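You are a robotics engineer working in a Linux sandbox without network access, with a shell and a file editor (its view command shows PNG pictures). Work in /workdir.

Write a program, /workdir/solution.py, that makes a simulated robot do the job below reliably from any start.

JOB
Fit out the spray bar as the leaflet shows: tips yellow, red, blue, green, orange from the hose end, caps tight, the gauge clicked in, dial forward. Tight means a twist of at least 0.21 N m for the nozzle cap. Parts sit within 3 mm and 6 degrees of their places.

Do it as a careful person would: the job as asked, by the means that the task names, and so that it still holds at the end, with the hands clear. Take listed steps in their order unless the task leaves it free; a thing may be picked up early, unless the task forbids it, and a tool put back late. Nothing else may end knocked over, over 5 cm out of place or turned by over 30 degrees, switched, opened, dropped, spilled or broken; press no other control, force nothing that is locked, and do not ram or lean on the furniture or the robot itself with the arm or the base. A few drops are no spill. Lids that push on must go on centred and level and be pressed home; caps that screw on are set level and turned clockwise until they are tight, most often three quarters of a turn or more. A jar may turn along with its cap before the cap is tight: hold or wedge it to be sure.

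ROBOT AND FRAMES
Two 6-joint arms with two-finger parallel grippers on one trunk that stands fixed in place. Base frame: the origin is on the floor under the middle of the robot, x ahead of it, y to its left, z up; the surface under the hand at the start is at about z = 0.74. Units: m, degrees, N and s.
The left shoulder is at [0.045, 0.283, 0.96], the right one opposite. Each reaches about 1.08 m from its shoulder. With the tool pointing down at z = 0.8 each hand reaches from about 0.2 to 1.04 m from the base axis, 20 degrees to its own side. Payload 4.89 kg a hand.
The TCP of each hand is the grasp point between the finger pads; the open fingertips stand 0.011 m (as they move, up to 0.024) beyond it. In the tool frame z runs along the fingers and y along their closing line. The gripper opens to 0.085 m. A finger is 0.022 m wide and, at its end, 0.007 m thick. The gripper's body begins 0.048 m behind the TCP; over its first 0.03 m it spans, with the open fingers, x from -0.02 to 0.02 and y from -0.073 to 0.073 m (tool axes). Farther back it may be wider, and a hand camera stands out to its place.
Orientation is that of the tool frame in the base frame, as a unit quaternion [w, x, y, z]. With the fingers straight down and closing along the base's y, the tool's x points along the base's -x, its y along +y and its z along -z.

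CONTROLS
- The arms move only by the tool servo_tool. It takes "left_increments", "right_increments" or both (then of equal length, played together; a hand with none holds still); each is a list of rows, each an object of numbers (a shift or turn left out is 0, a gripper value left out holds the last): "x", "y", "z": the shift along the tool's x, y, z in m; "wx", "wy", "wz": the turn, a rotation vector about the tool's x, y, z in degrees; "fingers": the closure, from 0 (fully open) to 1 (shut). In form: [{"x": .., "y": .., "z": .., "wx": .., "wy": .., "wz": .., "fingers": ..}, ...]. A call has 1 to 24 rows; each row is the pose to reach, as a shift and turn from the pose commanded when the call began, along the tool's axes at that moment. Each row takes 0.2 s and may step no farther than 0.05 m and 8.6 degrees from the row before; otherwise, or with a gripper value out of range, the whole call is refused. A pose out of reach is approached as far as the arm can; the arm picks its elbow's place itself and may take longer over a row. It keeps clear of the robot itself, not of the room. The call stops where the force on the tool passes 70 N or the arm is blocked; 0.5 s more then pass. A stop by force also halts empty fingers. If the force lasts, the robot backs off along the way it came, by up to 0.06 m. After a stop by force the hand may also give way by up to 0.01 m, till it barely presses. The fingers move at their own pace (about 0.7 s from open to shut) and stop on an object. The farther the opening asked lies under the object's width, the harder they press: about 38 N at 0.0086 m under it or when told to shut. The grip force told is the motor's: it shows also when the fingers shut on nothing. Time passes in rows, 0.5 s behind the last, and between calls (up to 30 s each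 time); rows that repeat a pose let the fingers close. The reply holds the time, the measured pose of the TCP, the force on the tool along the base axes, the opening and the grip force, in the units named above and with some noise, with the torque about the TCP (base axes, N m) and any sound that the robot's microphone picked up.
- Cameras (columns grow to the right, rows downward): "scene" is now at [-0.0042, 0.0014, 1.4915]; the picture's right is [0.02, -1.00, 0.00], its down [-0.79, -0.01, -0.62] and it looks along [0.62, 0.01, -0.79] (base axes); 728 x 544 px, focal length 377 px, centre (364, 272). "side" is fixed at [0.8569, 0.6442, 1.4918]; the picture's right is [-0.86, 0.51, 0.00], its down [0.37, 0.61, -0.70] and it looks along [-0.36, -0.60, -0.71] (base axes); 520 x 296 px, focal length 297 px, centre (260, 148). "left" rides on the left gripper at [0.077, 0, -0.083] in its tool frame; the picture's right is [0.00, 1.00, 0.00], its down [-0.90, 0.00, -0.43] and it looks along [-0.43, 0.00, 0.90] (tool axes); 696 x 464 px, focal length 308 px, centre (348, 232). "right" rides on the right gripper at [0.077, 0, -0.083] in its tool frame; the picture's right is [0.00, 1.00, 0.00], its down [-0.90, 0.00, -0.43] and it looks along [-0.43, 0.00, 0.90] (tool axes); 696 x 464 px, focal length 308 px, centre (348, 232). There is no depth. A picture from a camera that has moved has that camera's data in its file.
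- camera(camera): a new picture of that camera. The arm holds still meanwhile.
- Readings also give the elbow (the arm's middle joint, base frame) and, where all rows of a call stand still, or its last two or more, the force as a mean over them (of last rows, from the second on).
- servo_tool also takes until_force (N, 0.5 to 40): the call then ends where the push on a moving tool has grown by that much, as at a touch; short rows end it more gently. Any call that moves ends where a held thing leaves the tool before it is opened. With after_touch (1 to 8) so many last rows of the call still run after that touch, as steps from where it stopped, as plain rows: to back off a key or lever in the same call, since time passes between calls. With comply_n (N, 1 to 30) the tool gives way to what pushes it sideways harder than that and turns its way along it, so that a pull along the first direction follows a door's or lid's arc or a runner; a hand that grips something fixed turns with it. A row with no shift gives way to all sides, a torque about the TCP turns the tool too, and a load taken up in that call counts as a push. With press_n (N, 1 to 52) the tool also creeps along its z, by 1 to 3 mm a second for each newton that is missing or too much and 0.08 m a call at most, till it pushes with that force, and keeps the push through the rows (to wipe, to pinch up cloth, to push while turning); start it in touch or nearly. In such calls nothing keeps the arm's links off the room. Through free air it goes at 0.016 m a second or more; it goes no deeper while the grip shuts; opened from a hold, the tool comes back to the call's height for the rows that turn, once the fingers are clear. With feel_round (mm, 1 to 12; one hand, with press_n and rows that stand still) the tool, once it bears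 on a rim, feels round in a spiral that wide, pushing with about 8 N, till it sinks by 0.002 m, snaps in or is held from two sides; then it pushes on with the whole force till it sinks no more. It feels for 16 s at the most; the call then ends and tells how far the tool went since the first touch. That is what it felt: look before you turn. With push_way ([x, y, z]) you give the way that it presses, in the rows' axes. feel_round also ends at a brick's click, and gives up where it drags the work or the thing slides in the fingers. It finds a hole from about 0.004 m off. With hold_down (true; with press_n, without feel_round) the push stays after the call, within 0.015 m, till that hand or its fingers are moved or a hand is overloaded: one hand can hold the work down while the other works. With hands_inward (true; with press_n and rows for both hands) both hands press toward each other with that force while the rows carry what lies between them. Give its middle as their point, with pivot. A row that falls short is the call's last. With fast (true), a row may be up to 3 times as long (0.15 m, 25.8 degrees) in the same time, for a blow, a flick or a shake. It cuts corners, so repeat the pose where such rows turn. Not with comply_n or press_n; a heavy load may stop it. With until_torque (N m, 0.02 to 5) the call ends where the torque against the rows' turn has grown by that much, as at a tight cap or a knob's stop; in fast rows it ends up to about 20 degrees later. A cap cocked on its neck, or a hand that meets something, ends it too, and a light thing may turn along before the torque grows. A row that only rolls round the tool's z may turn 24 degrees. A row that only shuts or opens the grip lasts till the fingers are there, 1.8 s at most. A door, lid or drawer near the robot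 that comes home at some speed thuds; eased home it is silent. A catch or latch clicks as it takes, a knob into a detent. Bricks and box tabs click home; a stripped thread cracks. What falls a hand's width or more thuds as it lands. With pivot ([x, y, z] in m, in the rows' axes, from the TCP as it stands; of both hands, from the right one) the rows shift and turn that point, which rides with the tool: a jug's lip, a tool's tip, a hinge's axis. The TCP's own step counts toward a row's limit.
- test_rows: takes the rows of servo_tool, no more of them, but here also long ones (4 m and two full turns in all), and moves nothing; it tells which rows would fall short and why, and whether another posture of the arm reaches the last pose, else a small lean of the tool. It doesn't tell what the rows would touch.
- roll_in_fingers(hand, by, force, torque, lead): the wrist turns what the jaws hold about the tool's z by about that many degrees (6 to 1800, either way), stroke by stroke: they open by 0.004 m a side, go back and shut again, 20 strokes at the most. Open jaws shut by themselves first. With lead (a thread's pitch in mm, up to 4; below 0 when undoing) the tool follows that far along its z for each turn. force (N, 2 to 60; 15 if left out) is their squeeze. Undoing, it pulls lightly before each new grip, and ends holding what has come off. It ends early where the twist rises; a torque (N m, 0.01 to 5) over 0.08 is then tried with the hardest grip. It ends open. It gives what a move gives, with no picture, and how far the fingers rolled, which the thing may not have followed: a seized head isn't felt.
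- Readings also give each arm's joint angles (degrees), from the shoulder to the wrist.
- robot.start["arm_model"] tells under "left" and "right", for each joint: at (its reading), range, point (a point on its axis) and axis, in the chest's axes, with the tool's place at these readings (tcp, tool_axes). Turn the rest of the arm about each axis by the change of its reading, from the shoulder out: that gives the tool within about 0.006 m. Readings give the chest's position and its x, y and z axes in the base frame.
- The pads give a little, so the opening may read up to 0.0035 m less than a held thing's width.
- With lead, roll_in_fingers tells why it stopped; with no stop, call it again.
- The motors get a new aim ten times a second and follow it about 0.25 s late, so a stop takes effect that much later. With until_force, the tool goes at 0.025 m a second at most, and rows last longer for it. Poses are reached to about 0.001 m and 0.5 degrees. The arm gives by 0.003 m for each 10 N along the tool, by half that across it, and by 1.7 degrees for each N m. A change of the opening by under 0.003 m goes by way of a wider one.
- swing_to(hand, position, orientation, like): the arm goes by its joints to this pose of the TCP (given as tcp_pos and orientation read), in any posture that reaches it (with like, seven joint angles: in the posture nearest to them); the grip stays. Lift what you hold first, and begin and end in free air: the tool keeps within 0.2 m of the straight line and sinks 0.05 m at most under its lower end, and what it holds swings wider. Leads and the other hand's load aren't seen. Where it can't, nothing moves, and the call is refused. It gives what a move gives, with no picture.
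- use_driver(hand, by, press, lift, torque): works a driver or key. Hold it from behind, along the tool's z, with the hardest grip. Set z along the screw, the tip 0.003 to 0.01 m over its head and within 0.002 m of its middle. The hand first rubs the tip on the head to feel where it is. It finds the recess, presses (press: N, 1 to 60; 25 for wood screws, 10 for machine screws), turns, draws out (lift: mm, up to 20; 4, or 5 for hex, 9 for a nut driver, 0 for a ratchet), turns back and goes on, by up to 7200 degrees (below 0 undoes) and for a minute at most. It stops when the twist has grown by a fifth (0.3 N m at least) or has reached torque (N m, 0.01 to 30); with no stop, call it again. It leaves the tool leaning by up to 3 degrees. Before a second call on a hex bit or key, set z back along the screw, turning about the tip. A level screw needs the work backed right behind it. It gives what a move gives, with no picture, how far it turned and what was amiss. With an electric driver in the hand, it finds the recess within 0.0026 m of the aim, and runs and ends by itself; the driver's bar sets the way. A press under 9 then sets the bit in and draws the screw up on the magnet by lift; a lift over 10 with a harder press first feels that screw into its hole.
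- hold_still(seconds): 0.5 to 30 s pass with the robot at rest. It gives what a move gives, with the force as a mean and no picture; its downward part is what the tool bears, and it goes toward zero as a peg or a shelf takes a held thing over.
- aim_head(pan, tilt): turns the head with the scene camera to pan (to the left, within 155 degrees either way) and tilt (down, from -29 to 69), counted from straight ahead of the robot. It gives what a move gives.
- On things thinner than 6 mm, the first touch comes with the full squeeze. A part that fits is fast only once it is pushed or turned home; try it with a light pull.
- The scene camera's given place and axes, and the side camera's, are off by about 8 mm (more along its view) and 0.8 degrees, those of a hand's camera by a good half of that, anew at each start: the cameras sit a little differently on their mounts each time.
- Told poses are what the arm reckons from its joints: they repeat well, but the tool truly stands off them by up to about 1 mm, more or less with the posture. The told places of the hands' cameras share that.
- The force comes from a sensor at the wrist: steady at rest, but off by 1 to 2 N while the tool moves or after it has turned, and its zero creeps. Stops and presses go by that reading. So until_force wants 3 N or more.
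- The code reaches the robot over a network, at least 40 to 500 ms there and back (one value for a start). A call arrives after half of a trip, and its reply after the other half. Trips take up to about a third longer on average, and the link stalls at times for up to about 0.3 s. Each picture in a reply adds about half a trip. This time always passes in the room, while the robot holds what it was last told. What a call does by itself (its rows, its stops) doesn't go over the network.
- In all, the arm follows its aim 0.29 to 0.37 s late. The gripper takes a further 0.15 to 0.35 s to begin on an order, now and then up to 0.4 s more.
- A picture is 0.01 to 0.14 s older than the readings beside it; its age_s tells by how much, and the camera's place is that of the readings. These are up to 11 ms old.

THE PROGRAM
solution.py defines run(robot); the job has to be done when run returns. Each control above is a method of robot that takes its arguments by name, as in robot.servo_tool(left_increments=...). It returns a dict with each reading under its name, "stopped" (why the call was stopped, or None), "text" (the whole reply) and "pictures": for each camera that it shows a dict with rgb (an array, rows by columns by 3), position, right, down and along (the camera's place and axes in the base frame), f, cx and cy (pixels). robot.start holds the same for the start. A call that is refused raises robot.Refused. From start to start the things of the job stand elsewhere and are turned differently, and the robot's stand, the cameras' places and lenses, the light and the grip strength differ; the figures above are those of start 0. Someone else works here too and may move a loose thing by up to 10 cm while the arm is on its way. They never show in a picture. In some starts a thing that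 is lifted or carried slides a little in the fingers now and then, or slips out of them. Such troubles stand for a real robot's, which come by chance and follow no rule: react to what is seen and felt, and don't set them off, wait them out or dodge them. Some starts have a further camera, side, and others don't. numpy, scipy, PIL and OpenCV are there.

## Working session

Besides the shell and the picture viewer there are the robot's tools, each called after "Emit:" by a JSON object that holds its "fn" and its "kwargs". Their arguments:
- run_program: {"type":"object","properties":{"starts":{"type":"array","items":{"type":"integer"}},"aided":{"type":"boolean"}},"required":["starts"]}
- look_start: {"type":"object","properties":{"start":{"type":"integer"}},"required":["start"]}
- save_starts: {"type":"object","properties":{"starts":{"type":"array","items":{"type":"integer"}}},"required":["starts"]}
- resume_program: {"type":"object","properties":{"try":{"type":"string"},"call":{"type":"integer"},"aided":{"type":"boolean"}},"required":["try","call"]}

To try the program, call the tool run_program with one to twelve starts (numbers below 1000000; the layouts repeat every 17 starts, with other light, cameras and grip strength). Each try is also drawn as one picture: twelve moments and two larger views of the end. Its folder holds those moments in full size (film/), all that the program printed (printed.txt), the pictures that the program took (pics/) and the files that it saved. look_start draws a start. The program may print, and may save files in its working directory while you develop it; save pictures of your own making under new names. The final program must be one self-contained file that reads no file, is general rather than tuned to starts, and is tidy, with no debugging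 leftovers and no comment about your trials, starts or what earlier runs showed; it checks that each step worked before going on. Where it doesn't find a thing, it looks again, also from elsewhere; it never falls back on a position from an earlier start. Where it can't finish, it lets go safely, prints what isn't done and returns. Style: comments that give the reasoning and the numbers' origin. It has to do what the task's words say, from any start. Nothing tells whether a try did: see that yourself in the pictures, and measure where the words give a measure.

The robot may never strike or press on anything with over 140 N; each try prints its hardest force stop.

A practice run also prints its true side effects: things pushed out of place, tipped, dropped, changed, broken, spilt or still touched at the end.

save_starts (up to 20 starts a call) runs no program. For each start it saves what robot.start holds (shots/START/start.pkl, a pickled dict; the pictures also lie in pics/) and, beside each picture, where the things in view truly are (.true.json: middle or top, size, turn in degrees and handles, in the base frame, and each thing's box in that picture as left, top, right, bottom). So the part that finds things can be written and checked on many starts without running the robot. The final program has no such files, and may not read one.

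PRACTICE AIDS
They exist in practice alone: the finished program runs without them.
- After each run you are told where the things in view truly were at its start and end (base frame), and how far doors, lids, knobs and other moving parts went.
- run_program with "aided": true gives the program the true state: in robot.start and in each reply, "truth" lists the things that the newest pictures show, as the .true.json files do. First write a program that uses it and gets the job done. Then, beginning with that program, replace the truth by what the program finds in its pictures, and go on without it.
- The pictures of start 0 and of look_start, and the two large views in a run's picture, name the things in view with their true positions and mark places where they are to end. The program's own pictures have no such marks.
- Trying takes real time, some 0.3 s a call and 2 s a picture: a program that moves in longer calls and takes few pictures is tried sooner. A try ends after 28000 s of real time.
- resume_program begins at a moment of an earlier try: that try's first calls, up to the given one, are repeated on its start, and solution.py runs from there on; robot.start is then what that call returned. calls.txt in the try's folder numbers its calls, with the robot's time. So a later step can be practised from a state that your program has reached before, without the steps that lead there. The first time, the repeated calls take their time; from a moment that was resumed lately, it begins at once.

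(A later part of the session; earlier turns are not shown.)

```bash
cd /workdir && cat src/00_head.py src/05_dev.py src/10_geometry.py src/12_hand.py src/15_kit.py src/20_view.py
```

```text
"""Fit out the spray bar."""
import functools
import itertools

import cv2
import numpy as np
from scipy.optimize import least_squares
from scipy.spatial.transform import Rotation

MM = 0.001
UP = np.array([0.0, 0.0, 1.0])
TABLE_Z = 0.74

# The hand, in its tool frame, from the robot's data sheet.
TOOL_DOWN = np.diag([-1.0, 1.0, -1.0])
CAMERA_AT = np.array([0.077, 0.0, -0.083])
FULL_OPENING = 0.085

# The bar's frame has its origin on the table under the middle neck, x from the hose end to the
# gauge end and y towards the leaflet. All sizes of the kit were triangulated with the hand cameras.
NECK_X = np.array([-130, -65, 0, 65, 130]) * MM
NECK_TOP = 81 * MM
COUPLER_X = 205 * MM
COUPLER_TOP = 66 * MM
BORES = np.array([[x, 0, NECK_TOP] for x in NECK_X] + [[COUPLER_X, 0, COUPLER_TOP]])
BORE_RADIUS = 6.3 * MM
TABLE_COLOUR = np.float32([0.36, 0.47, 0.41])
import pickle, time  #DEV
np.set_printoptions(suppress=True, linewidth=200, precision=4)  #DEV
LIMIT = 2600; COUNT = [0]; LOG = {"views": {}, "t": 0}  #DEV
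def log(*a): print(f"{LOG['t']:.0f}s v{COUNT[0]}", *a, file=open("log.txt", "a")); pickle.dump(LOG, open("log.pkl", "wb"))  #DEV
def mm(v): return np.round(np.asarray(v) * 1000, 1)  #DEV
# ---------------------------------------------------------------------------------------- geometry

def unit(v):
    return v / np.linalg.norm(v, axis=-1, keepdims=True)


def turn(vector):
    """The rotation matrix of a rotation vector in degrees, or those of an array of them."""
    vector = np.radians(np.asarray(vector, float))
    if vector.ndim == 1:
        return cv2.Rodrigues(vector)[0]
    return Rotation.from_rotvec(vector.reshape(-1, 3)).as_matrix().reshape(*vector.shape, 3)


def turn_vector(matrix):
    return np.degrees(Rotation.from_matrix(matrix).as_rotvec())


def turn_between(a, b):
    """The shortest rotation vector that takes direction a to direction b."""
    axis = np.cross(a, b)
    size = np.linalg.norm(axis)
    if size < 1e-9:
        axis = np.cross(a, np.eye(3)[np.argmin(np.abs(a))])
    return unit(axis) * np.degrees(np.arctan2(size, np.dot(a, b)))


def angle_between(a, b):
    return np.degrees(np.arccos(np.clip(np.sum(unit(a) * unit(b), axis=-1), -1, 1)))


def wrap(degrees):
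    return (degrees + 180) % 360 - 180


def heading(degrees):
    a = np.radians(degrees)
    return np.stack([np.cos(a), np.sin(a), np.zeros_like(a)], -1)


def bearing(v):
    return np.degrees(np.arctan2(v[..., 1], v[..., 0]))


def apart(a, b):
    """The distance between points as seen from above."""
    return np.linalg.norm((a - b)[..., :2], axis=-1)


class Pose:
    """A frame, or an array of frames: the origin p and the axes, which are the columns of R."""

    def __init__(self, p, R=np.eye(3)):
        self.p, self.R = np.array(p, float), R
        if self.p.shape[:-1] != R.shape[:-2]:
            shape = np.broadcast_shapes(self.p.shape[:-1], R.shape[:-2])
            self.p, self.R = np.broadcast_to(self.p, (*shape, 3)), np.broadcast_to(R, (*shape, 3, 3))

    def __matmul__(self, other):
        return Pose(self.p + (self.R @ other.p[..., None])[..., 0], self.R @ other.R)

    def __getitem__(self, index):
        return Pose(self.p[index], self.R[index])

    def inverse(self):
        return Pose(-(self.p[..., None, :] @ self.R)[..., 0, :], self.R.swapaxes(-1, -2))

    def out(self, points):
        """Points of this frame, told in the parent frame."""
        return np.asarray(points) @ self.R.swapaxes(-1, -2) + (self.p if self.p.ndim == 1 else self.p[..., None, :])

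    def into(self, points):
        """Points of the parent frame, told in this frame."""
        return (np.asarray(points) - self.p) @ self.R

    def shifted(self, by):
        return Pose(self.p + by, self.R)


def stacked(poses):
    return Pose([pose.p for pose in poses], np.array([pose.R for pose in poses]))


def level_pose(p, yaw):
    return Pose(p, turn(np.multiply.outer(yaw, UP)))


def tool_axes(yaw, lean=(0, 0, 0)):
    """The tool pointing down, turned by yaw about the vertical and then leant by a rotation vector."""
    return turn(lean) @ turn(np.multiply.outer(yaw, UP)) @ TOOL_DOWN


def yaw_and_lean(R):
    lean = turn_between(-UP, R[:, 2])
    return bearing(-turn(-lean) @ R[:, 0]), lean


def ramp(values, zero, one):
    return np.clip((values - zero) / (one - zero), 0, 1)


def barred(condition):
    """A cost that rules out whatever meets the condition."""
    return np.where(condition, np.inf, 0.0)


def box(xs, ys, zs):
    """The corners of a box, from its bounds in mm."""
    return np.array(list(itertools.product(xs, ys, zs))) * MM


def disc(radius):
    steps = np.arange(-radius, radius + 1)
    return (np.hypot(steps, steps[:, None]) < radius + 0.5).astype(np.uint8)


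def grid(*axes):
    return np.stack(np.meshgrid(*axes, indexing="ij"), -1)
# ---------------------------------------------------------------------------------------- the hand

CAMERA = Pose(CAMERA_AT, turn([0, -25.5, 0]) @ turn([0, 0, 90]))
PALM = box([-21, 21], [-40, 40], [-48, -95])
# The palm, the gripper's body, the camera on its bracket and the plug box opposite to it.
HAND_SOLIDS = [PALM, box([-38, 38], [-38, 38], [-95, -190]), box([20, 90], [-22, 22], [-73, -117]),
               box([-55, -33], [-22, 22], [-83, -120])]


def fingertip(width):
    """How far the fingertips stand beyond the TCP: they swing on 57 mm links, from 11 to 24 mm."""
    return np.sqrt(0.05715 ** 2 - (width / 2 - 0.0055) ** 2) - 0.0326


def finger_solids(width):
    """The corners of the fingers' pads, backs, knuckles, outer links and inner links, in the tool frame."""
    half, tip = width / 2 / MM, fingertip(width) / MM

    def piece(x, *levels):
        corners = [box([-x, x], [inner, outer], [tip - above_tip]) for above_tip, inner, outer in levels]
        return np.stack(corners, axis=1).reshape(8, 3)

    # Each level is a height over the fingertips, with the inner and the outer bound there.
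    root, knuckle = (38, half, half + 18), (45, half, half + 30)
    pieces = (piece(11, (0, half, half + 7.5), (38, half, half + 7.5)), piece(7.5, (6, half + 7.5, half + 14), root),
              piece(14, root, knuckle), piece(14, knuckle, (88, 5, 66 + half / 5)),
              piece(20, (38, half, half + 15), (88, 5, 20 + half / 4)))
    return [solid * [1, side, 1] for solid in pieces for side in (-1, 1)]


def skin(solids, spacing):
    """Points all over the faces of some solids, whose corners are in the order of a box's."""
    points = []
    for corners in solids:
        block = corners.reshape(2, 2, 2, 3)
        for axis in range(3):
            first, last = block.take(0, axis), block.take(-1, axis)
            block = np.linspace(first, last, int(np.linalg.norm(last - first, axis=-1).max() / spacing) + 2, axis=axis)
        outside = np.ones(block.shape[:3], bool)
        outside[1:-1, 1:-1, 1:-1] = False
        points.append(block[outside])
    return np.concatenate(points)


@functools.cache
def hand_skins(*widths):
    """Points on the fingers at each of some openings, and on the rest of the hand at the widest."""
    return (skin([solid for width in widths for solid in finger_solids(width)[:4]], 4.5 * MM),
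            skin(finger_solids(max(widths))[4:] + HAND_SOLIDS, 14 * MM))
# ----------------------------------------------------------------------------------------- the kit

class Drum:
    """A cylinder of a part, sizes in mm; one without length is a hole or a mark on a face.

    The shades tell how strongly it shows the part's colours where it faces sideways and where it faces up.
    """

    def __init__(self, radius, first, second, shades=(), axis=UP, through=(0, 0, 0), mirror=False):
        self.length, self.mirror = (second - first) * MM, mirror
        self.radius, self.axis, self.flat = radius * MM, np.array(axis, float), first == second
        self.ends = (np.array(through) + np.outer([first, second], self.axis)) * MM
        self.shades = np.array(shades, float)
        self.spokes = heading(np.arange(0, 360, 15.0 if radius < 8 else 9.0)) @ turn(turn_between(UP, self.axis)).T
        self.rims = self.ends[:, None] + self.radius * self.spokes

    def contains(self, points, margin):
        """Whether points lie inside it by a margin."""
        along = (points - self.ends[0]) @ self.axis
        return ((along > margin) & (along < self.length - margin)
                & (np.sum((points - self.ends[0]) ** 2, -1) - along ** 2 < (self.radius - margin) ** 2))

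    def shade(self, upward):
        return np.atleast_1d((1 - upward) * self.shades[0] + upward * self.shades[1]).tolist()


class Kind:
    """What is known of a kind of part. Its frame has the origin under its foot and z up its axis."""

    def __init__(self, name, drums, colours, rests, count=1):
        self.name, self.drums, self.colours, self.count = name, drums, colours, count
        self.hull = np.concatenate([drum.rims.reshape(-1, 3) for drum in drums])
        self.height = self.hull[:, 2].max()
        self.middle = self.height / 2 * UP
        self.reach = np.linalg.norm(self.hull - self.middle, axis=1).max()
        self.round = all(abs(drum.axis[2]) == 1 for drum in drums)
        self.rests = [turn(rest) for rest in rests]  # the ways it can lie still, upright first

    def resting(self, R, spot):
        """Its pose when it lies turned by R with its middle over a spot of the ground."""
        return Pose(spot - R @ self.middle * [1, 1, 0] - (self.hull @ R[2]).min() * UP, R)

    def squared(self, pose):
        """A round part's pose, spun about its axis so that its y is level."""
        axis = pose.R[:, 2]
        return Pose(pose.p, turn(bearing(axis) * UP) @ turn([0, angle_between(axis, UP), 0])) if self.round else pose

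    def attitudes(self, step):
        """Each of its rests, turned about the vertical in steps wherever that makes a difference."""
        return [turn([0, 0, yaw]) @ R for R in self.rests
                for yaw in ([0] if self.round and abs(R[2, 2]) > 0.99 else range(0, 360, step))]


def tilts(*angles):
    return [(0, angle, 0) for angle in angles]


WHITE, MESH, HOLE, GLOSS, BRASS = (0.45, 1), (0, 0.35), (0, 0), ((1, 0), (0.75, 0)), ((0, 1), (0, 1))
STRAINER = Kind("strainer", [Drum(4, 0, 0, WHITE, -UP), Drum(5.4, 0.8, 4.3, WHITE), Drum(5.3, 4.3, 22, MESH),
                             Drum(5.5, 22, 26, WHITE), Drum(9, 26, 28, WHITE), Drum(3.5, 28, 28, HOLE)],
                ["white"], tilts(0, 82, 180), count=5)
TIPS = [Kind(colour + " tip", [Drum(2.75, 0, 4, GLOSS), Drum(9, 4, 6.5, GLOSS), Drum(5.9, 6.5, 21, GLOSS),
                               Drum(3.3, 22, 22, ((0, 0.45), (0, 0.9)))], [colour, "white"], tilts(0, 31, 102, 180))
        for colour in ("yellow", "red", "blue", "green", "orange")]
CAP = Kind("cap", [Drum(15.1, 0, 17.2, (0.7, 0.5)), Drum(6.3, 17.5, 17.5, (0.9, 0.9)), Drum(11, 0, 0, (0.9, 0.8), -UP)],
           ["black"], tilts(0, 90, 180), count=5)
# The gauge's dial faces its -y. Its steel case is bright only where it mirrors the roof.
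CASE = dict(axis=(0, -1, 0), through=(0, 0, 47))
GAUGE = Kind("gauge", [Drum(4.5, 0, 13.5, BRASS), Drum(7.8, 13.5, 22.5, BRASS),
                       Drum(25, -10.5, 11, ((0.9, 0), (0.9, 0)), mirror=True, **CASE),
                       Drum(22, 11, 11, ((0.7, 0), (1, 0)), **CASE)],
             ["steel", "brass"], [(0, 0, 0), (-90, 0, 0), (90, 0, 0)] + tilts(64, -64))
# The white sockets on the wooden holders are modelled so that they aren't taken for strainers.
SOCKETS = [Kind("socket", [Drum(radius, 0, top, (0.3, 1)), Drum(bore, top, top, HOLE)], ["white"], tilts(0), count)
           for radius, bore, top, count in ((9.5, 6.2, 9.5, 5), (9.5, 3.75, 8, 5), (11, 5.5, 15, 1))]
KINDS = [STRAINER, *TIPS, CAP, GAUGE]


class Thing:
    """A part as it was last seen, and how well it matched (0 to 1)."""

    def __init__(self, kind, pose, match=1.0):
        self.kind, self.pose, self.match = kind, pose, match

    @property
    def middle(self):
        return self.pose.out(self.kind.middle)

    def solids(self):
        return [self.pose.out(drum.rims.reshape(-1, 3)) for drum in self.kind.drums]


ALONG_BAR = dict(axis=(1, 0, 0), through=(0, 0, 30))
PLATE = box([-165, 235], [-32, 32], [0, 5])
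BAR_SOLIDS = ([box([x - 13, x + 13], [-14, 14], [15, 45]) for x in BORES[:, 0] / MM]  # tees
              + [box([x - 7, x + 7], [-15, 15], [5, 44]) for x in (-97, 168)]  # brackets
              + [drum.rims.reshape(-1, 3) for drum in (
                  Drum(10, -165, 235, **ALONG_BAR), Drum(13, 235, 245, **ALONG_BAR),  # pipe, plug
                  Drum(13, -175, -165, **ALONG_BAR), Drum(8, -200, -175, **ALONG_BAR),  # hose end
                  *[Drum(11.4, 45, z, through=(x, 0, 0)) for x, _, z in BORES / MM],  # necks, coupler
                  *[Drum(4, 5, 7.5, through=(x, y, 0)) for x in (-156, 226) for y in (-24, 24)])])  # screws
# An A3 card that leans back by 30 degrees; its frame has the origin under the middle of its lower edge.
LEAFLET_SLOPE = np.array([0, 0.5, 0.866])
LEAFLET = np.r_[box([-212, 212], [-2, 155], [0, 6]), box([-212, 212], [147, 155], [264])]


class Place:
    """Where a part goes on the bar, with heights in mm.

    They tell where the part's foot is when it is home, and the highest rim on which it can catch before that.
    The landmark is what shows there beforehand, and the place beneath it is the one to be filled first.
    """

    def __init__(self, kind, name, x, home, rim, landmark=None, beneath=None):
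        self.kind, self.name, self.beneath = kind, f"the {kind.name} {name}", beneath
        self.home, self.depth = Pose([x, 0, home * MM]), (rim - home) * MM
        self.landmark = Thing(beneath.kind, beneath.home) if beneath else Thing(landmark, Pose([x, 0, rim * MM]))


NECK = Kind("neck", [Drum(10, -4, 0), Drum(6.3, 0, 0)], [], [])
COUPLER = Kind("coupler", [Drum(11.4, -4, 0), Drum(6.2, 0, 0)], [], [])
# In the leaflet's order. A cap counts as home where it meets its thread, 6 mm above where it is tight.
PLACES = [Place(STRAINER, f"in neck {i + 1}", x, 56, 81, NECK) for i, x in enumerate(NECK_X)]
PLACES += [Place(TIPS[i], f"on neck {i + 1}", x, 80, 84, beneath=PLACES[i]) for i, x in enumerate(NECK_X)]
PLACES += [Place(CAP, f"on neck {i + 1}", x, 79.7, 102, beneath=PLACES[5 + i]) for i, x in enumerate(NECK_X)]
PLACES += [Place(GAUGE, "in the coupler", COUPLER_X, 52, 66, COUPLER)]
# ---------------------------------------------------------------------------------------- pictures

def mount_pose(mount):
    """A camera's true frame in its told one, from a shift in mm and a turn in degrees."""
    return Pose(mount[:3] * MM, turn(mount[3:]))


# Middle hue, half the hue's spread, and the saturations at which a colour begins to count and counts fully.
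HUES = {"yellow": (53, 11, 0.35, 0.65), "red": (2, 10, 0.2, 0.5), "blue": (217, 16, 0.35, 0.6),
        "green": (139, 14, 0.31, 0.5), "orange": (25, 8, 0.42, 0.62), "brass": (52, 16, 0.35, 0.5)}


def colour_maps(rgb, names):
    """How much each pixel looks like each of the named colours, from 0 to 1, as channels."""
    hue, sat, val = cv2.split(cv2.cvtColor(rgb, cv2.COLOR_RGB2HSV))
    maps = []
    for name in names:
        if name in HUES:
            middle, spread, pale, full = HUES[name]
            maps.append(ramp(np.abs(wrap(hue - middle)), spread + 5, spread) * ramp(sat, pale, full)
                        * ramp(val, 0.06, 0.12))
        elif name == "black":
            maps.append(ramp(val, 0.42, 0.05) * ramp(val * sat, 0.085, 0.05))
        elif name == "wood":
            maps.append(ramp(np.abs(hue - 40), 25, 18) * ramp(np.abs(sat - 0.33), 0.2, 0.14) * ramp(val, 0.2, 0.27))
        else:  # the table's weakest channel is 0.36
            maps.append(ramp(val * (1 - sat), *{"white": (0.39, 0.72), "steel": (0.38, 0.53)}[name]))
    return np.dstack(maps)


class View:
    """A picture with its camera's pose, its colours scaled so that the table always looks the same."""

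    def __init__(self, picture, mount=np.zeros(6), width=None):
        self.told = Pose(picture["position"], np.column_stack([picture[k] for k in ("right", "down", "along")]))
        self.pose = self.told @ mount_pose(mount)
        self.tool, self.width = self.told @ CAMERA.inverse(), width
        self.f = picture["f"]
        self.centre = np.array([picture["cx"], picture["cy"]]) - 0.5  # pixel centres are whole numbers
        rgb = np.asarray(picture["rgb"], np.float32) / 255
        hue, sat, val = cv2.split(cv2.cvtColor(cv2.blur(rgb, (5, 5)), cv2.COLOR_RGB2HSV))
        table = (hue > 90) & (hue < 190) & (sat > 0.08) & (sat < 0.45) & (val > 0.15)
        if table.mean() > 0.02:
            rgb = rgb * (TABLE_COLOUR / np.median(rgb[table], axis=0))
        self.rgb = rgb
        pixels = grid(np.arange(2, 690, 4), np.arange(2, 460, 4))
        self.grain = np.median(np.linalg.norm(self.tones(pixels) - self.tones(pixels + [2, 0]), axis=2))
        self.open = np.ones(rgb.shape[:2], np.float32)  # 0 where the hand is in the way
        if width is not None:
            for solid in finger_solids(width) + [PALM]:
                self.blot(self.open, self.tool.out(solid), 2)

    def grey(self):
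        return self.rgb.mean(axis=2)

    def tones(self, pixels, smooth=cv2.INTER_LINEAR):
        """The colours at an array of pixels, on a scale on which edges are as strong in the shade as in the light."""
        return np.log(np.maximum(cv2.remap(self.rgb, pixels.astype(np.float32), None, smooth), 0) + 0.12)

    def blot(self, mask, points, border):
        """Clear the outline of some points, and a border of so many pixels, from a mask."""
        points = points[self.pose.into(points)[:, 2] > 0.01]
        if len(points) > 2:
            outline = cv2.convexHull(np.round(self.project(points)).astype(np.int32))
            cv2.fillConvexPoly(mask, outline, 0)
            cv2.polylines(mask, [outline], True, 0, 2 * border)

    def project(self, points, pose=None):
        q = (pose or self.pose).into(points)
        return self.centre + self.f * q[..., :2] / np.maximum(q[..., 2:], 1e-3)

    def ray(self, pixels):
        n = (np.asarray(pixels, float) - self.centre) / self.f
        return unit(np.concatenate([n, np.ones_like(n[..., :1])], -1) @ self.pose.R.T)

    def at_height(self, pixels, z):
        d = self.ray(pixels)
        return self.pose.p + d * (z - self.pose.p[2]) / np.minimum(d[..., 2:], -1e-3)

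    def pixel_size(self, point):
        return self.pose.into(point)[2] / self.f

    def sample(self, image, points, smooth=cv2.INTER_LINEAR):
        """The image's values where a two-dimensional array of points appears."""
        return cv2.remap(image, self.project(points).astype(np.float32), None, smooth)

    def shows(self, point, margin=12):
        u, v = self.project(point)
        return margin < u < 696 - margin and margin < v < (400 if abs(u - 348) < 80 else 265)


def find_circle(view, image, centre, radius, search):
    """A level circle outside which the image is higher than inside.

    Returns its centre at the given height, its radius and the contrast of its weaker stretches.
    """
    px = view.pixel_size(centre)
    out = heading(np.arange(0, 360, 9.0))
    steps = np.arange(-search, search + px / 2, 0.7 * px)
    tried = centre + np.stack(np.meshgrid(steps, steps, [0]), -1).reshape(-1, 1, 3)
    rise = (view.sample(image, tried + out * (radius + 1.3 * px))
            - view.sample(image, tried + out * (radius - 1.3 * px)))
    # Leaving out the strongest stretches keeps a single bright edge from passing for a circle.
    contrast = np.sort(rise, axis=1)[:, :28].mean(axis=1)
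    centre = tried[contrast.argmax(), 0]
    across = np.linspace(-2.5, 2.5, 21)
    between = (across[1:] + across[:-1]) / 2
    design = np.c_[out[:, :2], np.ones(len(out))]
    for _ in range(3):
        profile = view.sample(image, centre + out[:, None] * (radius + across * px)[:, None], cv2.INTER_CUBIC)
        slope = np.maximum(np.diff(profile, axis=1), 0) ** 2 * np.exp(-between ** 2 / 8) + 1e-12
        edge = (slope * between).sum(axis=1) / slope.sum(axis=1)
        weight = np.ones(len(out))
        for _ in range(4):
            fit = np.linalg.lstsq(design * weight[:, None], edge * weight, rcond=None)[0]
            weight = 1 / np.hypot(1, (edge - design @ fit) / 0.4)
        centre = centre + np.array([fit[0], fit[1], 0]) * px
        radius += fit[2] * px
    return centre, radius, float(contrast.max())
```

```bash
cd /workdir && cat src/40_arm.py src/45_plan.py
```

```text
# -------------------------------------------------------------------------------------------- arms

class Setback(Exception):
    """A step has not gone as it should."""


# The arm's links as its model gives them: upper arm, forearm, the wrist's two offsets, wrist to TCP.
UPPER_ARM, FOREARM, WRIST_ASIDE, WRIST_ON, HAND_LENGTH = 0.425, 0.392, 0.127, 0.1, 0.242
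POINTING_DOWN, POINTING_LEVEL = [0, -10, 0, 125, 115, 90, 0], [0, -10, 0, 125, 25, -90, 0]  # angles of the joints
ROW_SHIFT, ROW_TURN = 0.045, 8.0  # a little under what one row may step
SETTLED = 0.65 * MM  # the arm comes to rest on a grid of 1 mm


class Arm:
    """One arm: its readings, its kinematics and its moves.

    The wrist is mostly in the posture in which it starts. To point the tool level and forward it is flipped
    to its other posture, because a joint would otherwise hang 0.1 m under the tool and meet the table.
    """

    def __init__(self, robot, side):
        self.robot, self.side, self.sign = robot, side, 1 if side == "left" else -1
        self.base = np.array(robot.start["chest position"]) + robot.start["arm_model"][side]["point"][0]
        self.mount, self.bar = np.zeros(6), None  # the camera's mount, and the bar as this arm reckons
        self.offsets = []  # of the tool as the pictures tell it from the tool as the readings tell it
        self.load = None  # the part in the fingers, with its pose in the tool frame
        self.sounds = []
        self.read(robot.start)

    def read(self, reply):
        w, x, y, z = reply[self.side + "_orientation"]
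        self.reading = Pose(reply[self.side + "_tcp_pos"], Rotation.from_quat([x, y, z, w]).as_matrix())
        self.width, self.force = reply[self.side + "_width"], np.array(reply[self.side + "_contact_force"])
        self.joints = reply[self.side + "_joint angles"]
        self.flipped = self.joints[5] < 0
        self.sounds += [str(reply["heard"])] if reply.get("heard") else []
        LOG["t"] = reply["time"]  #DEV
        if reply["stopped"] or reply.get("heard"): log("     .", (reply["stopped"] or "")[:60], reply.get("heard"), self.pose.p, self.force, self.width)  #DEV
        if self.load and self.width < 4 * MM:
            raise Setback(f"the {self.load.kind.name} has slipped out of the fingers")
        return reply

    @property
    def pose(self):
        return self.reading.shifted(np.median(self.offsets, axis=0) if self.offsets else 0)

    def posture(self, tool, flipped=False):
        """For one or several poses of the tool: a cost of the posture, the last joint's angle, the wrist's joints."""
        along = tool.R[..., 2]
        last = tool.p - HAND_LENGTH * along
        aside = np.degrees(np.arcsin(np.minimum(1, WRIST_ASIDE / apart(last, self.base))))
        out = heading(bearing(last - self.base) + self.sign * aside)
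        left = np.cross(UP, out)
        link = unit(np.cross(along, left) + 1e-9) * (-1 if flipped else 1)
        middle = last - WRIST_ON * link
        first = middle + self.sign * WRIST_ASIDE * left
        far, high = np.sum((first - self.base) * out, -1), first[..., 2] - self.base[2]
        elbow = np.arccos(np.clip((far ** 2 + high ** 2 - UPPER_ARM ** 2 - FOREARM ** 2) / (2 * UPPER_ARM * FOREARM), -1, 1))
        shoulder = np.arctan2(far, high) - np.arctan2(FOREARM * np.sin(elbow), UPPER_ARM + FOREARM * np.cos(elbow))
        nod = np.degrees(shoulder + elbow + np.arctan2(link[..., 2], np.sum(link * out, -1)))
        roll = np.degrees(np.arctan2(np.sum(link * tool.R[..., 1], -1), -np.sum(link * tool.R[..., 0], -1)))
        # The joints keep some degrees inside their ranges, and the elbow and the wrist off their dead points.
        cost = barred((np.abs(np.degrees(elbow) - 86) > 68) | (far < 0.1) | (np.abs(wrap(nod - 103)) > 152)
                      | (np.abs(angle_between(along, left) - 90) > 68) | (np.abs(roll) > 167))
        return (cost + 0.3 * (roll / 180) ** 2 + ramp(np.degrees(elbow), 45, 15), roll,
                np.stack([first, middle, last], axis=-2))

    def reaches(self, points):
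        """Whether the tool, pointing down, reaches points of the table with ease."""
        return np.abs(apart(points, self.base) - 0.6) < 0.2

    def within_reach(self, tool):
        """A pose, drawn in or pushed out from the arm's base as little as will bring it within reach."""
        steps = np.array(sorted(np.arange(-0.9, 0.3, 0.005), key=abs))
        tried = tool.shifted(np.outer(steps, heading(bearing(tool.p - self.base))))
        return tried[np.isfinite(self.posture(tried, self.flipped)[0]).argmax()]

    def rolled(self, tool, roll):
        """One or several poses, turned about the tool's z so that the last joint has a given angle."""
        return tool @ level_pose([0, 0, 0], roll - self.posture(tool, self.flipped)[1])

    def line(self, start, goal, step=ROW_SHIFT, turn_step=ROW_TURN):
        """Poses a row apart along a straight line, with the last joint turning evenly within its range."""
        ends = [np.r_[tool.p, turn_between(-UP, tool.R[:, 2]), self.posture(tool, self.flipped)[1]]
                for tool in (start, goal)]
        for count in range(int(np.linalg.norm(goal.p - start.p) / step) + 1, 400):
            x = np.linspace(*ends, count + 1)
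            poses = self.rolled(Pose(x[:, :3], tool_axes(0, x[:, 3:6])), x[:, 6])
            if np.linalg.norm(turn_vector((poses[:-1].inverse() @ poses[1:]).R), axis=1).max() <= turn_step:
                return poses[1:]
        raise Setback(f"the {self.side} wrist would pass its dead point")

    def servo(self, rows, **options):
        return self.read(self.robot.servo_tool(**{self.side + "_increments": rows}, **options))

    def follow(self, poses, **options):
        steps = self.pose.inverse() @ poses
        return self.servo([dict(zip(("x", "y", "z", "wx", "wy", "wz"), row))
                           for row in np.c_[steps.p, turn_vector(steps.R)].tolist()], **options)

    def go(self, goal, step=ROW_SHIFT, **options):
        """Move along a straight line till the goal or a stop; returns the last reply."""
        turn_step, most = ROW_TURN, 22  # so many rows turn by less than the half turn that a row can tell
        if not options and not self.load and np.linalg.norm(turn_vector(self.pose.R.T @ goal.R)) > 40:
            turn_step, most, options = 2 * ROW_TURN, 11, {"fast": True}  # an empty hand may turn briskly
        for _ in range(12):
            poses = self.line(self.pose, goal, step, turn_step)
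            reply = self.follow(poses[:most], **options)
            if reply["stopped"] or len(poses.p) <= most:
                break
        return reply

    def move(self, goal, within=4 * MM):
        """Move through free air, and correct the move if it ends off the goal."""
        for _ in range(3):
            stopped = self.go(goal)["stopped"]
            if stopped:
                raise Setback(f"the {self.side} arm was stopped: {stopped}")
            if np.abs(self.pose.p - goal.p).max() < within:
                break
        if np.linalg.norm(self.pose.p - goal.p) > 8 * MM:
            raise Setback(f"the {self.side} arm fell short of a pose")

    def feel(self, goal, step=MM, force=5):
        """Move slowly till the goal or a touch; returns whether it touched."""
        for _ in range(3):
            if self.go(goal, step, until_force=force)["stopped"]:
                return True
            if np.abs(self.pose.p - goal.p).max() < SETTLED:
                break
        return False

    def travel(self, goal, relief):
        """Move up, across and down, high enough for the hand and its load to clear everything."""
        body = np.concatenate([*hand_skins(round(self.width, 3)), *(self.load.solids() if self.load else [])])
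        lower, upper = sorted((self.pose.p[2], goal.p[2]))
        for height in np.arange(lower, max(upper, TABLE_Z + 0.4) + 0.02, 0.015):
            ends = [self.within_reach(tool.shifted(max(0, height - tool.p[2]) * UP)) for tool in (self.pose, goal)]
            across = self.line(*ends, 15 * MM)
            if (relief.headroom(np.r_[ends[0].out(body)[None], across.out(body)], 11).min() > 12 * MM
                    and relief.headroom(self.posture(across, self.flipped)[2], 70).min() > 75 * MM
                    and across.out(body)[..., 2].min() > TABLE_Z + 0.085):  # over any part that may have been moved
                break
        else:
            raise Setback(f"the {self.side} arm has no free way")
        for tool in ends:
            if apart(self.pose.p, goal.p) + np.abs(self.pose.R - goal.R).max() > 0.012:
                if np.linalg.norm(tool.p - self.pose.p) + np.abs(tool.R - self.pose.R).max() > 0.003:
                    self.move(tool)
        if np.linalg.norm(goal.p - self.pose.p) > 3 * MM:
            self.move(goal)

    def hover(self, tool, relief):
        """Travel to a pose to look from, or as near to it as the reach and the things there allow."""
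        for rise in np.arange(0, 0.25, 0.015):
            goal = self.within_reach(tool.shifted(rise * UP))
            if relief.crowding(goal.shifted(-0.015 * UP), [self.width, FULL_OPENING], self.posture(goal)[2]) == 0:
                break
        self.travel(goal, relief)

    def tool_at(self, joints):
        """The tool's pose at given angles of the joints, from the robot's own model of the arm."""
        start = self.robot.start
        model = start["arm_model"][self.side]
        pose = Pose(start["chest position"], np.transpose(start["chest axes"]))
        for point, axis, at, angle in zip(model["point"], model["axis"], model["at"], joints):
            pose = pose @ Pose(point, turn(np.multiply(axis, angle - at))) @ Pose(point).inverse()
        return pose @ Pose(model["tcp"], np.transpose(model["tool_axes"]))

    def flip(self, flipped, relief):
        """Bring the wrist into one of its two postures, by turning two of its joints evenly before the shoulder."""
        if flipped == self.flipped:
            return
        joints = np.linspace(POINTING_DOWN, POINTING_LEVEL, 34)[::1 if flipped else -1]
        path = stacked([self.tool_at(angles) for angles in joints])
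        self.travel(path[0], relief)
        load, self.load = self.load, None  # a part that slips out is missed only when the wrist is over
        for _ in range(6):
            done = np.abs(joints[:, 5] - self.joints[5]).argmin() + 1
            if done < len(joints):
                self.follow(path[done:done + 11])
        self.load = load
        log("   flip", self.joints)  #DEV
        if flipped != self.flipped:
            raise Setback(f"the {self.side} wrist did not swing over")

    def grip(self, width):
        return self.servo([{"fingers": float(np.clip(1 - width / FULL_OPENING, 0, 1))}])

    def look(self):
        reply = self.robot.camera(camera=self.side)
        view = View(reply["pictures"][self.side], self.mount, self.width)
        view.truth = reply.get("truth"); COUNT[0] += 1; view.n = COUNT[0]; LOG["views"][view.n] = (self.side, self.width, self.mount)  #DEV
        self.offsets.append(view.tool.p - self.reading.p)
        return view
# ------------------------------------------------------------------------------------ choosing grips

class Grip:
    """A way to hold a part: the tool's pose in the part's frame, the point between the pads, the width there."""

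    def __init__(self, kind, tool, point, width, cost):
        self.tool, self.point, self.width, self.cost = tool, point, width, cost
        span = min(2 * np.abs(tool.into(kind.hull)[:, 1]).max(), width + 7 * MM)
        # Openings with their costs: a roomy one, a tight one, and one that only clears the part at the pinch.
        self.openings = (span + 10 * MM, 0), (span + 4.5 * MM, 0.7), (width + 4 * MM, 1.5)


def pinches_of(kind):
    """Where the pads can bear on a part.

    Each pinch is told by the point between the pads, the width there and the depths to which the pads may pass
    that point (all in mm), by the turns that take the part's y to the closing line and its z against the
    tool's, and by a cost.
    """
    def pitched(closing, pitches=range(0, 360, 6), sides=(0, 180)):
        return [closing @ turn([0, pitch, 0]) @ turn([0, 0, side]) for pitch in pitches for side in sides]

    def endwise(slant, cost):
        """From end to end, or from corner to corner, which friction holds within some 15 degrees."""
        along = kind.hull @ turn([slant, 0, 0])[:, 1] / MM
        ends = [kind.hull[np.abs(along - end) < 0.01].mean(axis=0) / MM for end in (along.min(), along.max())]
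        pitches = [90] if slant == 90 else [-102, -90, -78, 78, 90, 102]
        return np.mean(ends, axis=0), np.ptp(along), (5, 3), pitched(turn([slant, 0, 0]), pitches), cost

    across = pitched(np.eye(3), sides=[0])
    if kind is GAUGE:  # by its faces, or by its rim
        return [(47 * UP, 22, (10, 3), pitched(np.eye(3)), 0)] + [
            (47 * UP, 50, (8, 5, 2), pitched(turn([0, slant, 0]) @ turn([0, 0, 90])), 1.5 + abs(slant) / 30)
            for slant in range(-45, 46, 15)]
    if kind is STRAINER:  # by its flange, or by its mesh
        return [(27 * UP, 18, (6, 4.5), across, 0), (12 * UP, 10.8, (5, 3.5), across, 0.5),
                endwise(90, 1), endwise(76, 2), endwise(63, 1.5), endwise(50, 2)]
    if kind is CAP:
        return [(10 * UP, 31, (6.5, 4), across, 0), endwise(90, 1)]
    return [(16 * UP, 11.8, (5.5, 4, 2.7), across, 0), (5.2 * UP, 18, (6, 4), across, 1.5),  # a tip's body, its flange
            endwise(90, 2), endwise(49, 2.5)]


@functools.cache
def grips_of(kind):
    """All ways to hold a kind of part, with costs that favour a deep hold in the middle of the pads."""
    grips = []
    for point, width, depths, turns, cost in pinches_of(kind):
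        tip = fingertip(width * MM) / MM
        # The pads must miss, by 1.5 mm, whatever of the part is wider than the pinch.
        pads = grid(np.arange(-12.5, 13), [-width / 2 - 0.5, width / 2 + 0.5], tip + np.arange(1.5, -38, -1.5)) * MM
        for R, (rank, depth), aside in itertools.product(turns, enumerate(depths), (0, -4, 4)):
            tool = Pose(point * MM, R @ TOOL_DOWN) @ Pose([-aside * MM, 0, (depth - tip) * MM])
            if not any(drum.contains(tool.out(pads), 0).any() for drum in kind.drums):
                grips.append(Grip(kind, tool, point * MM, width * MM, cost + 0.4 * rank ** 2 + 0.3 * bool(aside)))
    return grips


def way_out(tool):
    """The steepest direction in which open fingers can leave a part without brushing it."""
    return unit(UP - tool.R[2, 1] * tool.R[:, 1])


class Stance:
    """How the hand stands to take a part or to let it go."""

    def __init__(self, cost, tool, opening, flipped, part):
        self.cost, self.tool, self.opening, self.flipped, self.part = cost, tool, opening, flipped, part


class Stances:
    """The hand's stances for every grip of a kind of part at each of some poses of it."""

    def __init__(self, arm, kind, poses, costs, flipped=False, steepest_pinch=22):
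        self.arm, self.poses, self.flipped, self.grips = arm, poses, flipped, grips_of(kind)
        self.tools = poses[None] @ stacked([grip.tool for grip in self.grips])[:, None]
        lean = angle_between(self.tools.R[..., 2], -UP)
        # A part that lies free would be knocked over or scooped by pads that close on a slope.
        slope = np.abs(angle_between(self.tools.R[..., 1], UP) - 90)
        self.costs = costs + 3 * (slope / steepest_pinch) ** 2 + barred(slope > steepest_pinch)
        if flipped:
            self.costs += 2.5 + ((lean - 85) / 20) ** 2 + barred(np.abs(lean - 80) > 13)
        else:
            self.costs += (lean / 36) ** 2 + barred(lean > 65)
        able = np.isfinite(self.costs)
        for rise in (0, 0.06):
            self.costs[able] += arm.posture(self.tools[able].shifted(rise * UP), flipped)[0] / 2

    def best(self, index, relief, openings):
        """The cheapest stance for one of the grips with its first few openings, counting what is in the way."""
        able, grip = np.isfinite(self.costs[index]), self.grips[index]
        tools = self.tools[index][able]
        joints = self.arm.posture(tools, self.flipped)[2]
        costs = self.costs[index][able] + [relief.crowding(tools, (grip.width, opening), joints) + price
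                                           for opening, price in grip.openings[:openings]]
        i, j = np.unravel_index(costs.argmin(), costs.shape)
        return Stance(costs[i, j], tools[j], grip.openings[i][0], self.flipped, self.poses[able][j])


DETOUR = 8  # the cost of setting a part down and picking it up again


class Plan:
    """A grip with the stances in which a thing is taken and let go; the place is None if it is only set down."""

    def __init__(self, arm, grip, take, leave, place):
        self.arm, self.grip, self.take, self.leave, self.place = arm, grip, take, leave, place
        self.cost = grip.cost + take.cost + leave.cost + (0 if place else DETOUR)


def spun(kind, poses, costs, step=10):
    """Poses with their costs, each repeated for every spin about the part's axis that leaves the part alike."""
    spins = [level_pose([0, 0, 0], yaw) for yaw in (range(0, 360, step) if kind.round else [0])]
    return stacked([pose @ spin for pose in poses for spin in spins]), np.repeat(costs, len(spins))


def cheapest_plan(arm, thing, relief, endings, place):
    """Obstacles only add to a cost, so grips are tried in the order of their costs without them."""
    takes = Stances(arm, thing.kind, *spun(thing.kind, [thing.pose], [0.0], 10 if thing.pose.R[2, 2] > 0.8 else 5))
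    least = np.array([grip.cost for grip in takes.grips]) + takes.costs.min(axis=1) + (0 if place else DETOUR)
    least = least + [leaves.costs.min(axis=1) for leaves in endings]
    best = None
    for ending, index in zip(*np.unravel_index(least.argsort(axis=None), least.shape)):
        if least[ending, index] >= (best.cost if best else np.inf):
            break
        take = takes.best(index, relief, 3)
        if np.isfinite(take.cost):
            plan = Plan(arm, takes.grips[index], take, endings[ending].best(index, relief, 2), place)
            if plan.cost < (best.cost if best else np.inf):
                best = plan
    return best


def plan_fitting(arm, thing, place, relief):
    # A strainer is held by its flange, which ends flush with the neck, so it is let go a little high.
    drops = np.array([5.5, 8, 11, 14] if thing.kind is STRAINER else [0])
    goals = spun(thing.kind, [(arm.bar @ place.home).shifted(drop * MM * UP) for drop in drops], (drops / 11) ** 2)
    return cheapest_plan(arm, thing, relief,
                         [Stances(arm, thing.kind, *goals, flipped, 50) for flipped in (False, True)], place)


def plan_setting_down(arm, thing, spot, relief):
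    """A plan to bring a thing to a free spot, upright if that can be done and else on its side or back."""
    kind, poses, costs = thing.kind, [], []
    for R in kind.attitudes(90):
        upright = R[2, 2] > 0.99
        if upright or abs(R[2, 2]) < 0.3 and R[2, 1] < 0.5:
            poses.append(kind.resting(R, spot))
            costs.append(0.0 if upright else 4.0)
    return cheapest_plan(arm, thing, relief, [Stances(arm, kind, *spun(kind, poses, costs))], None)
```

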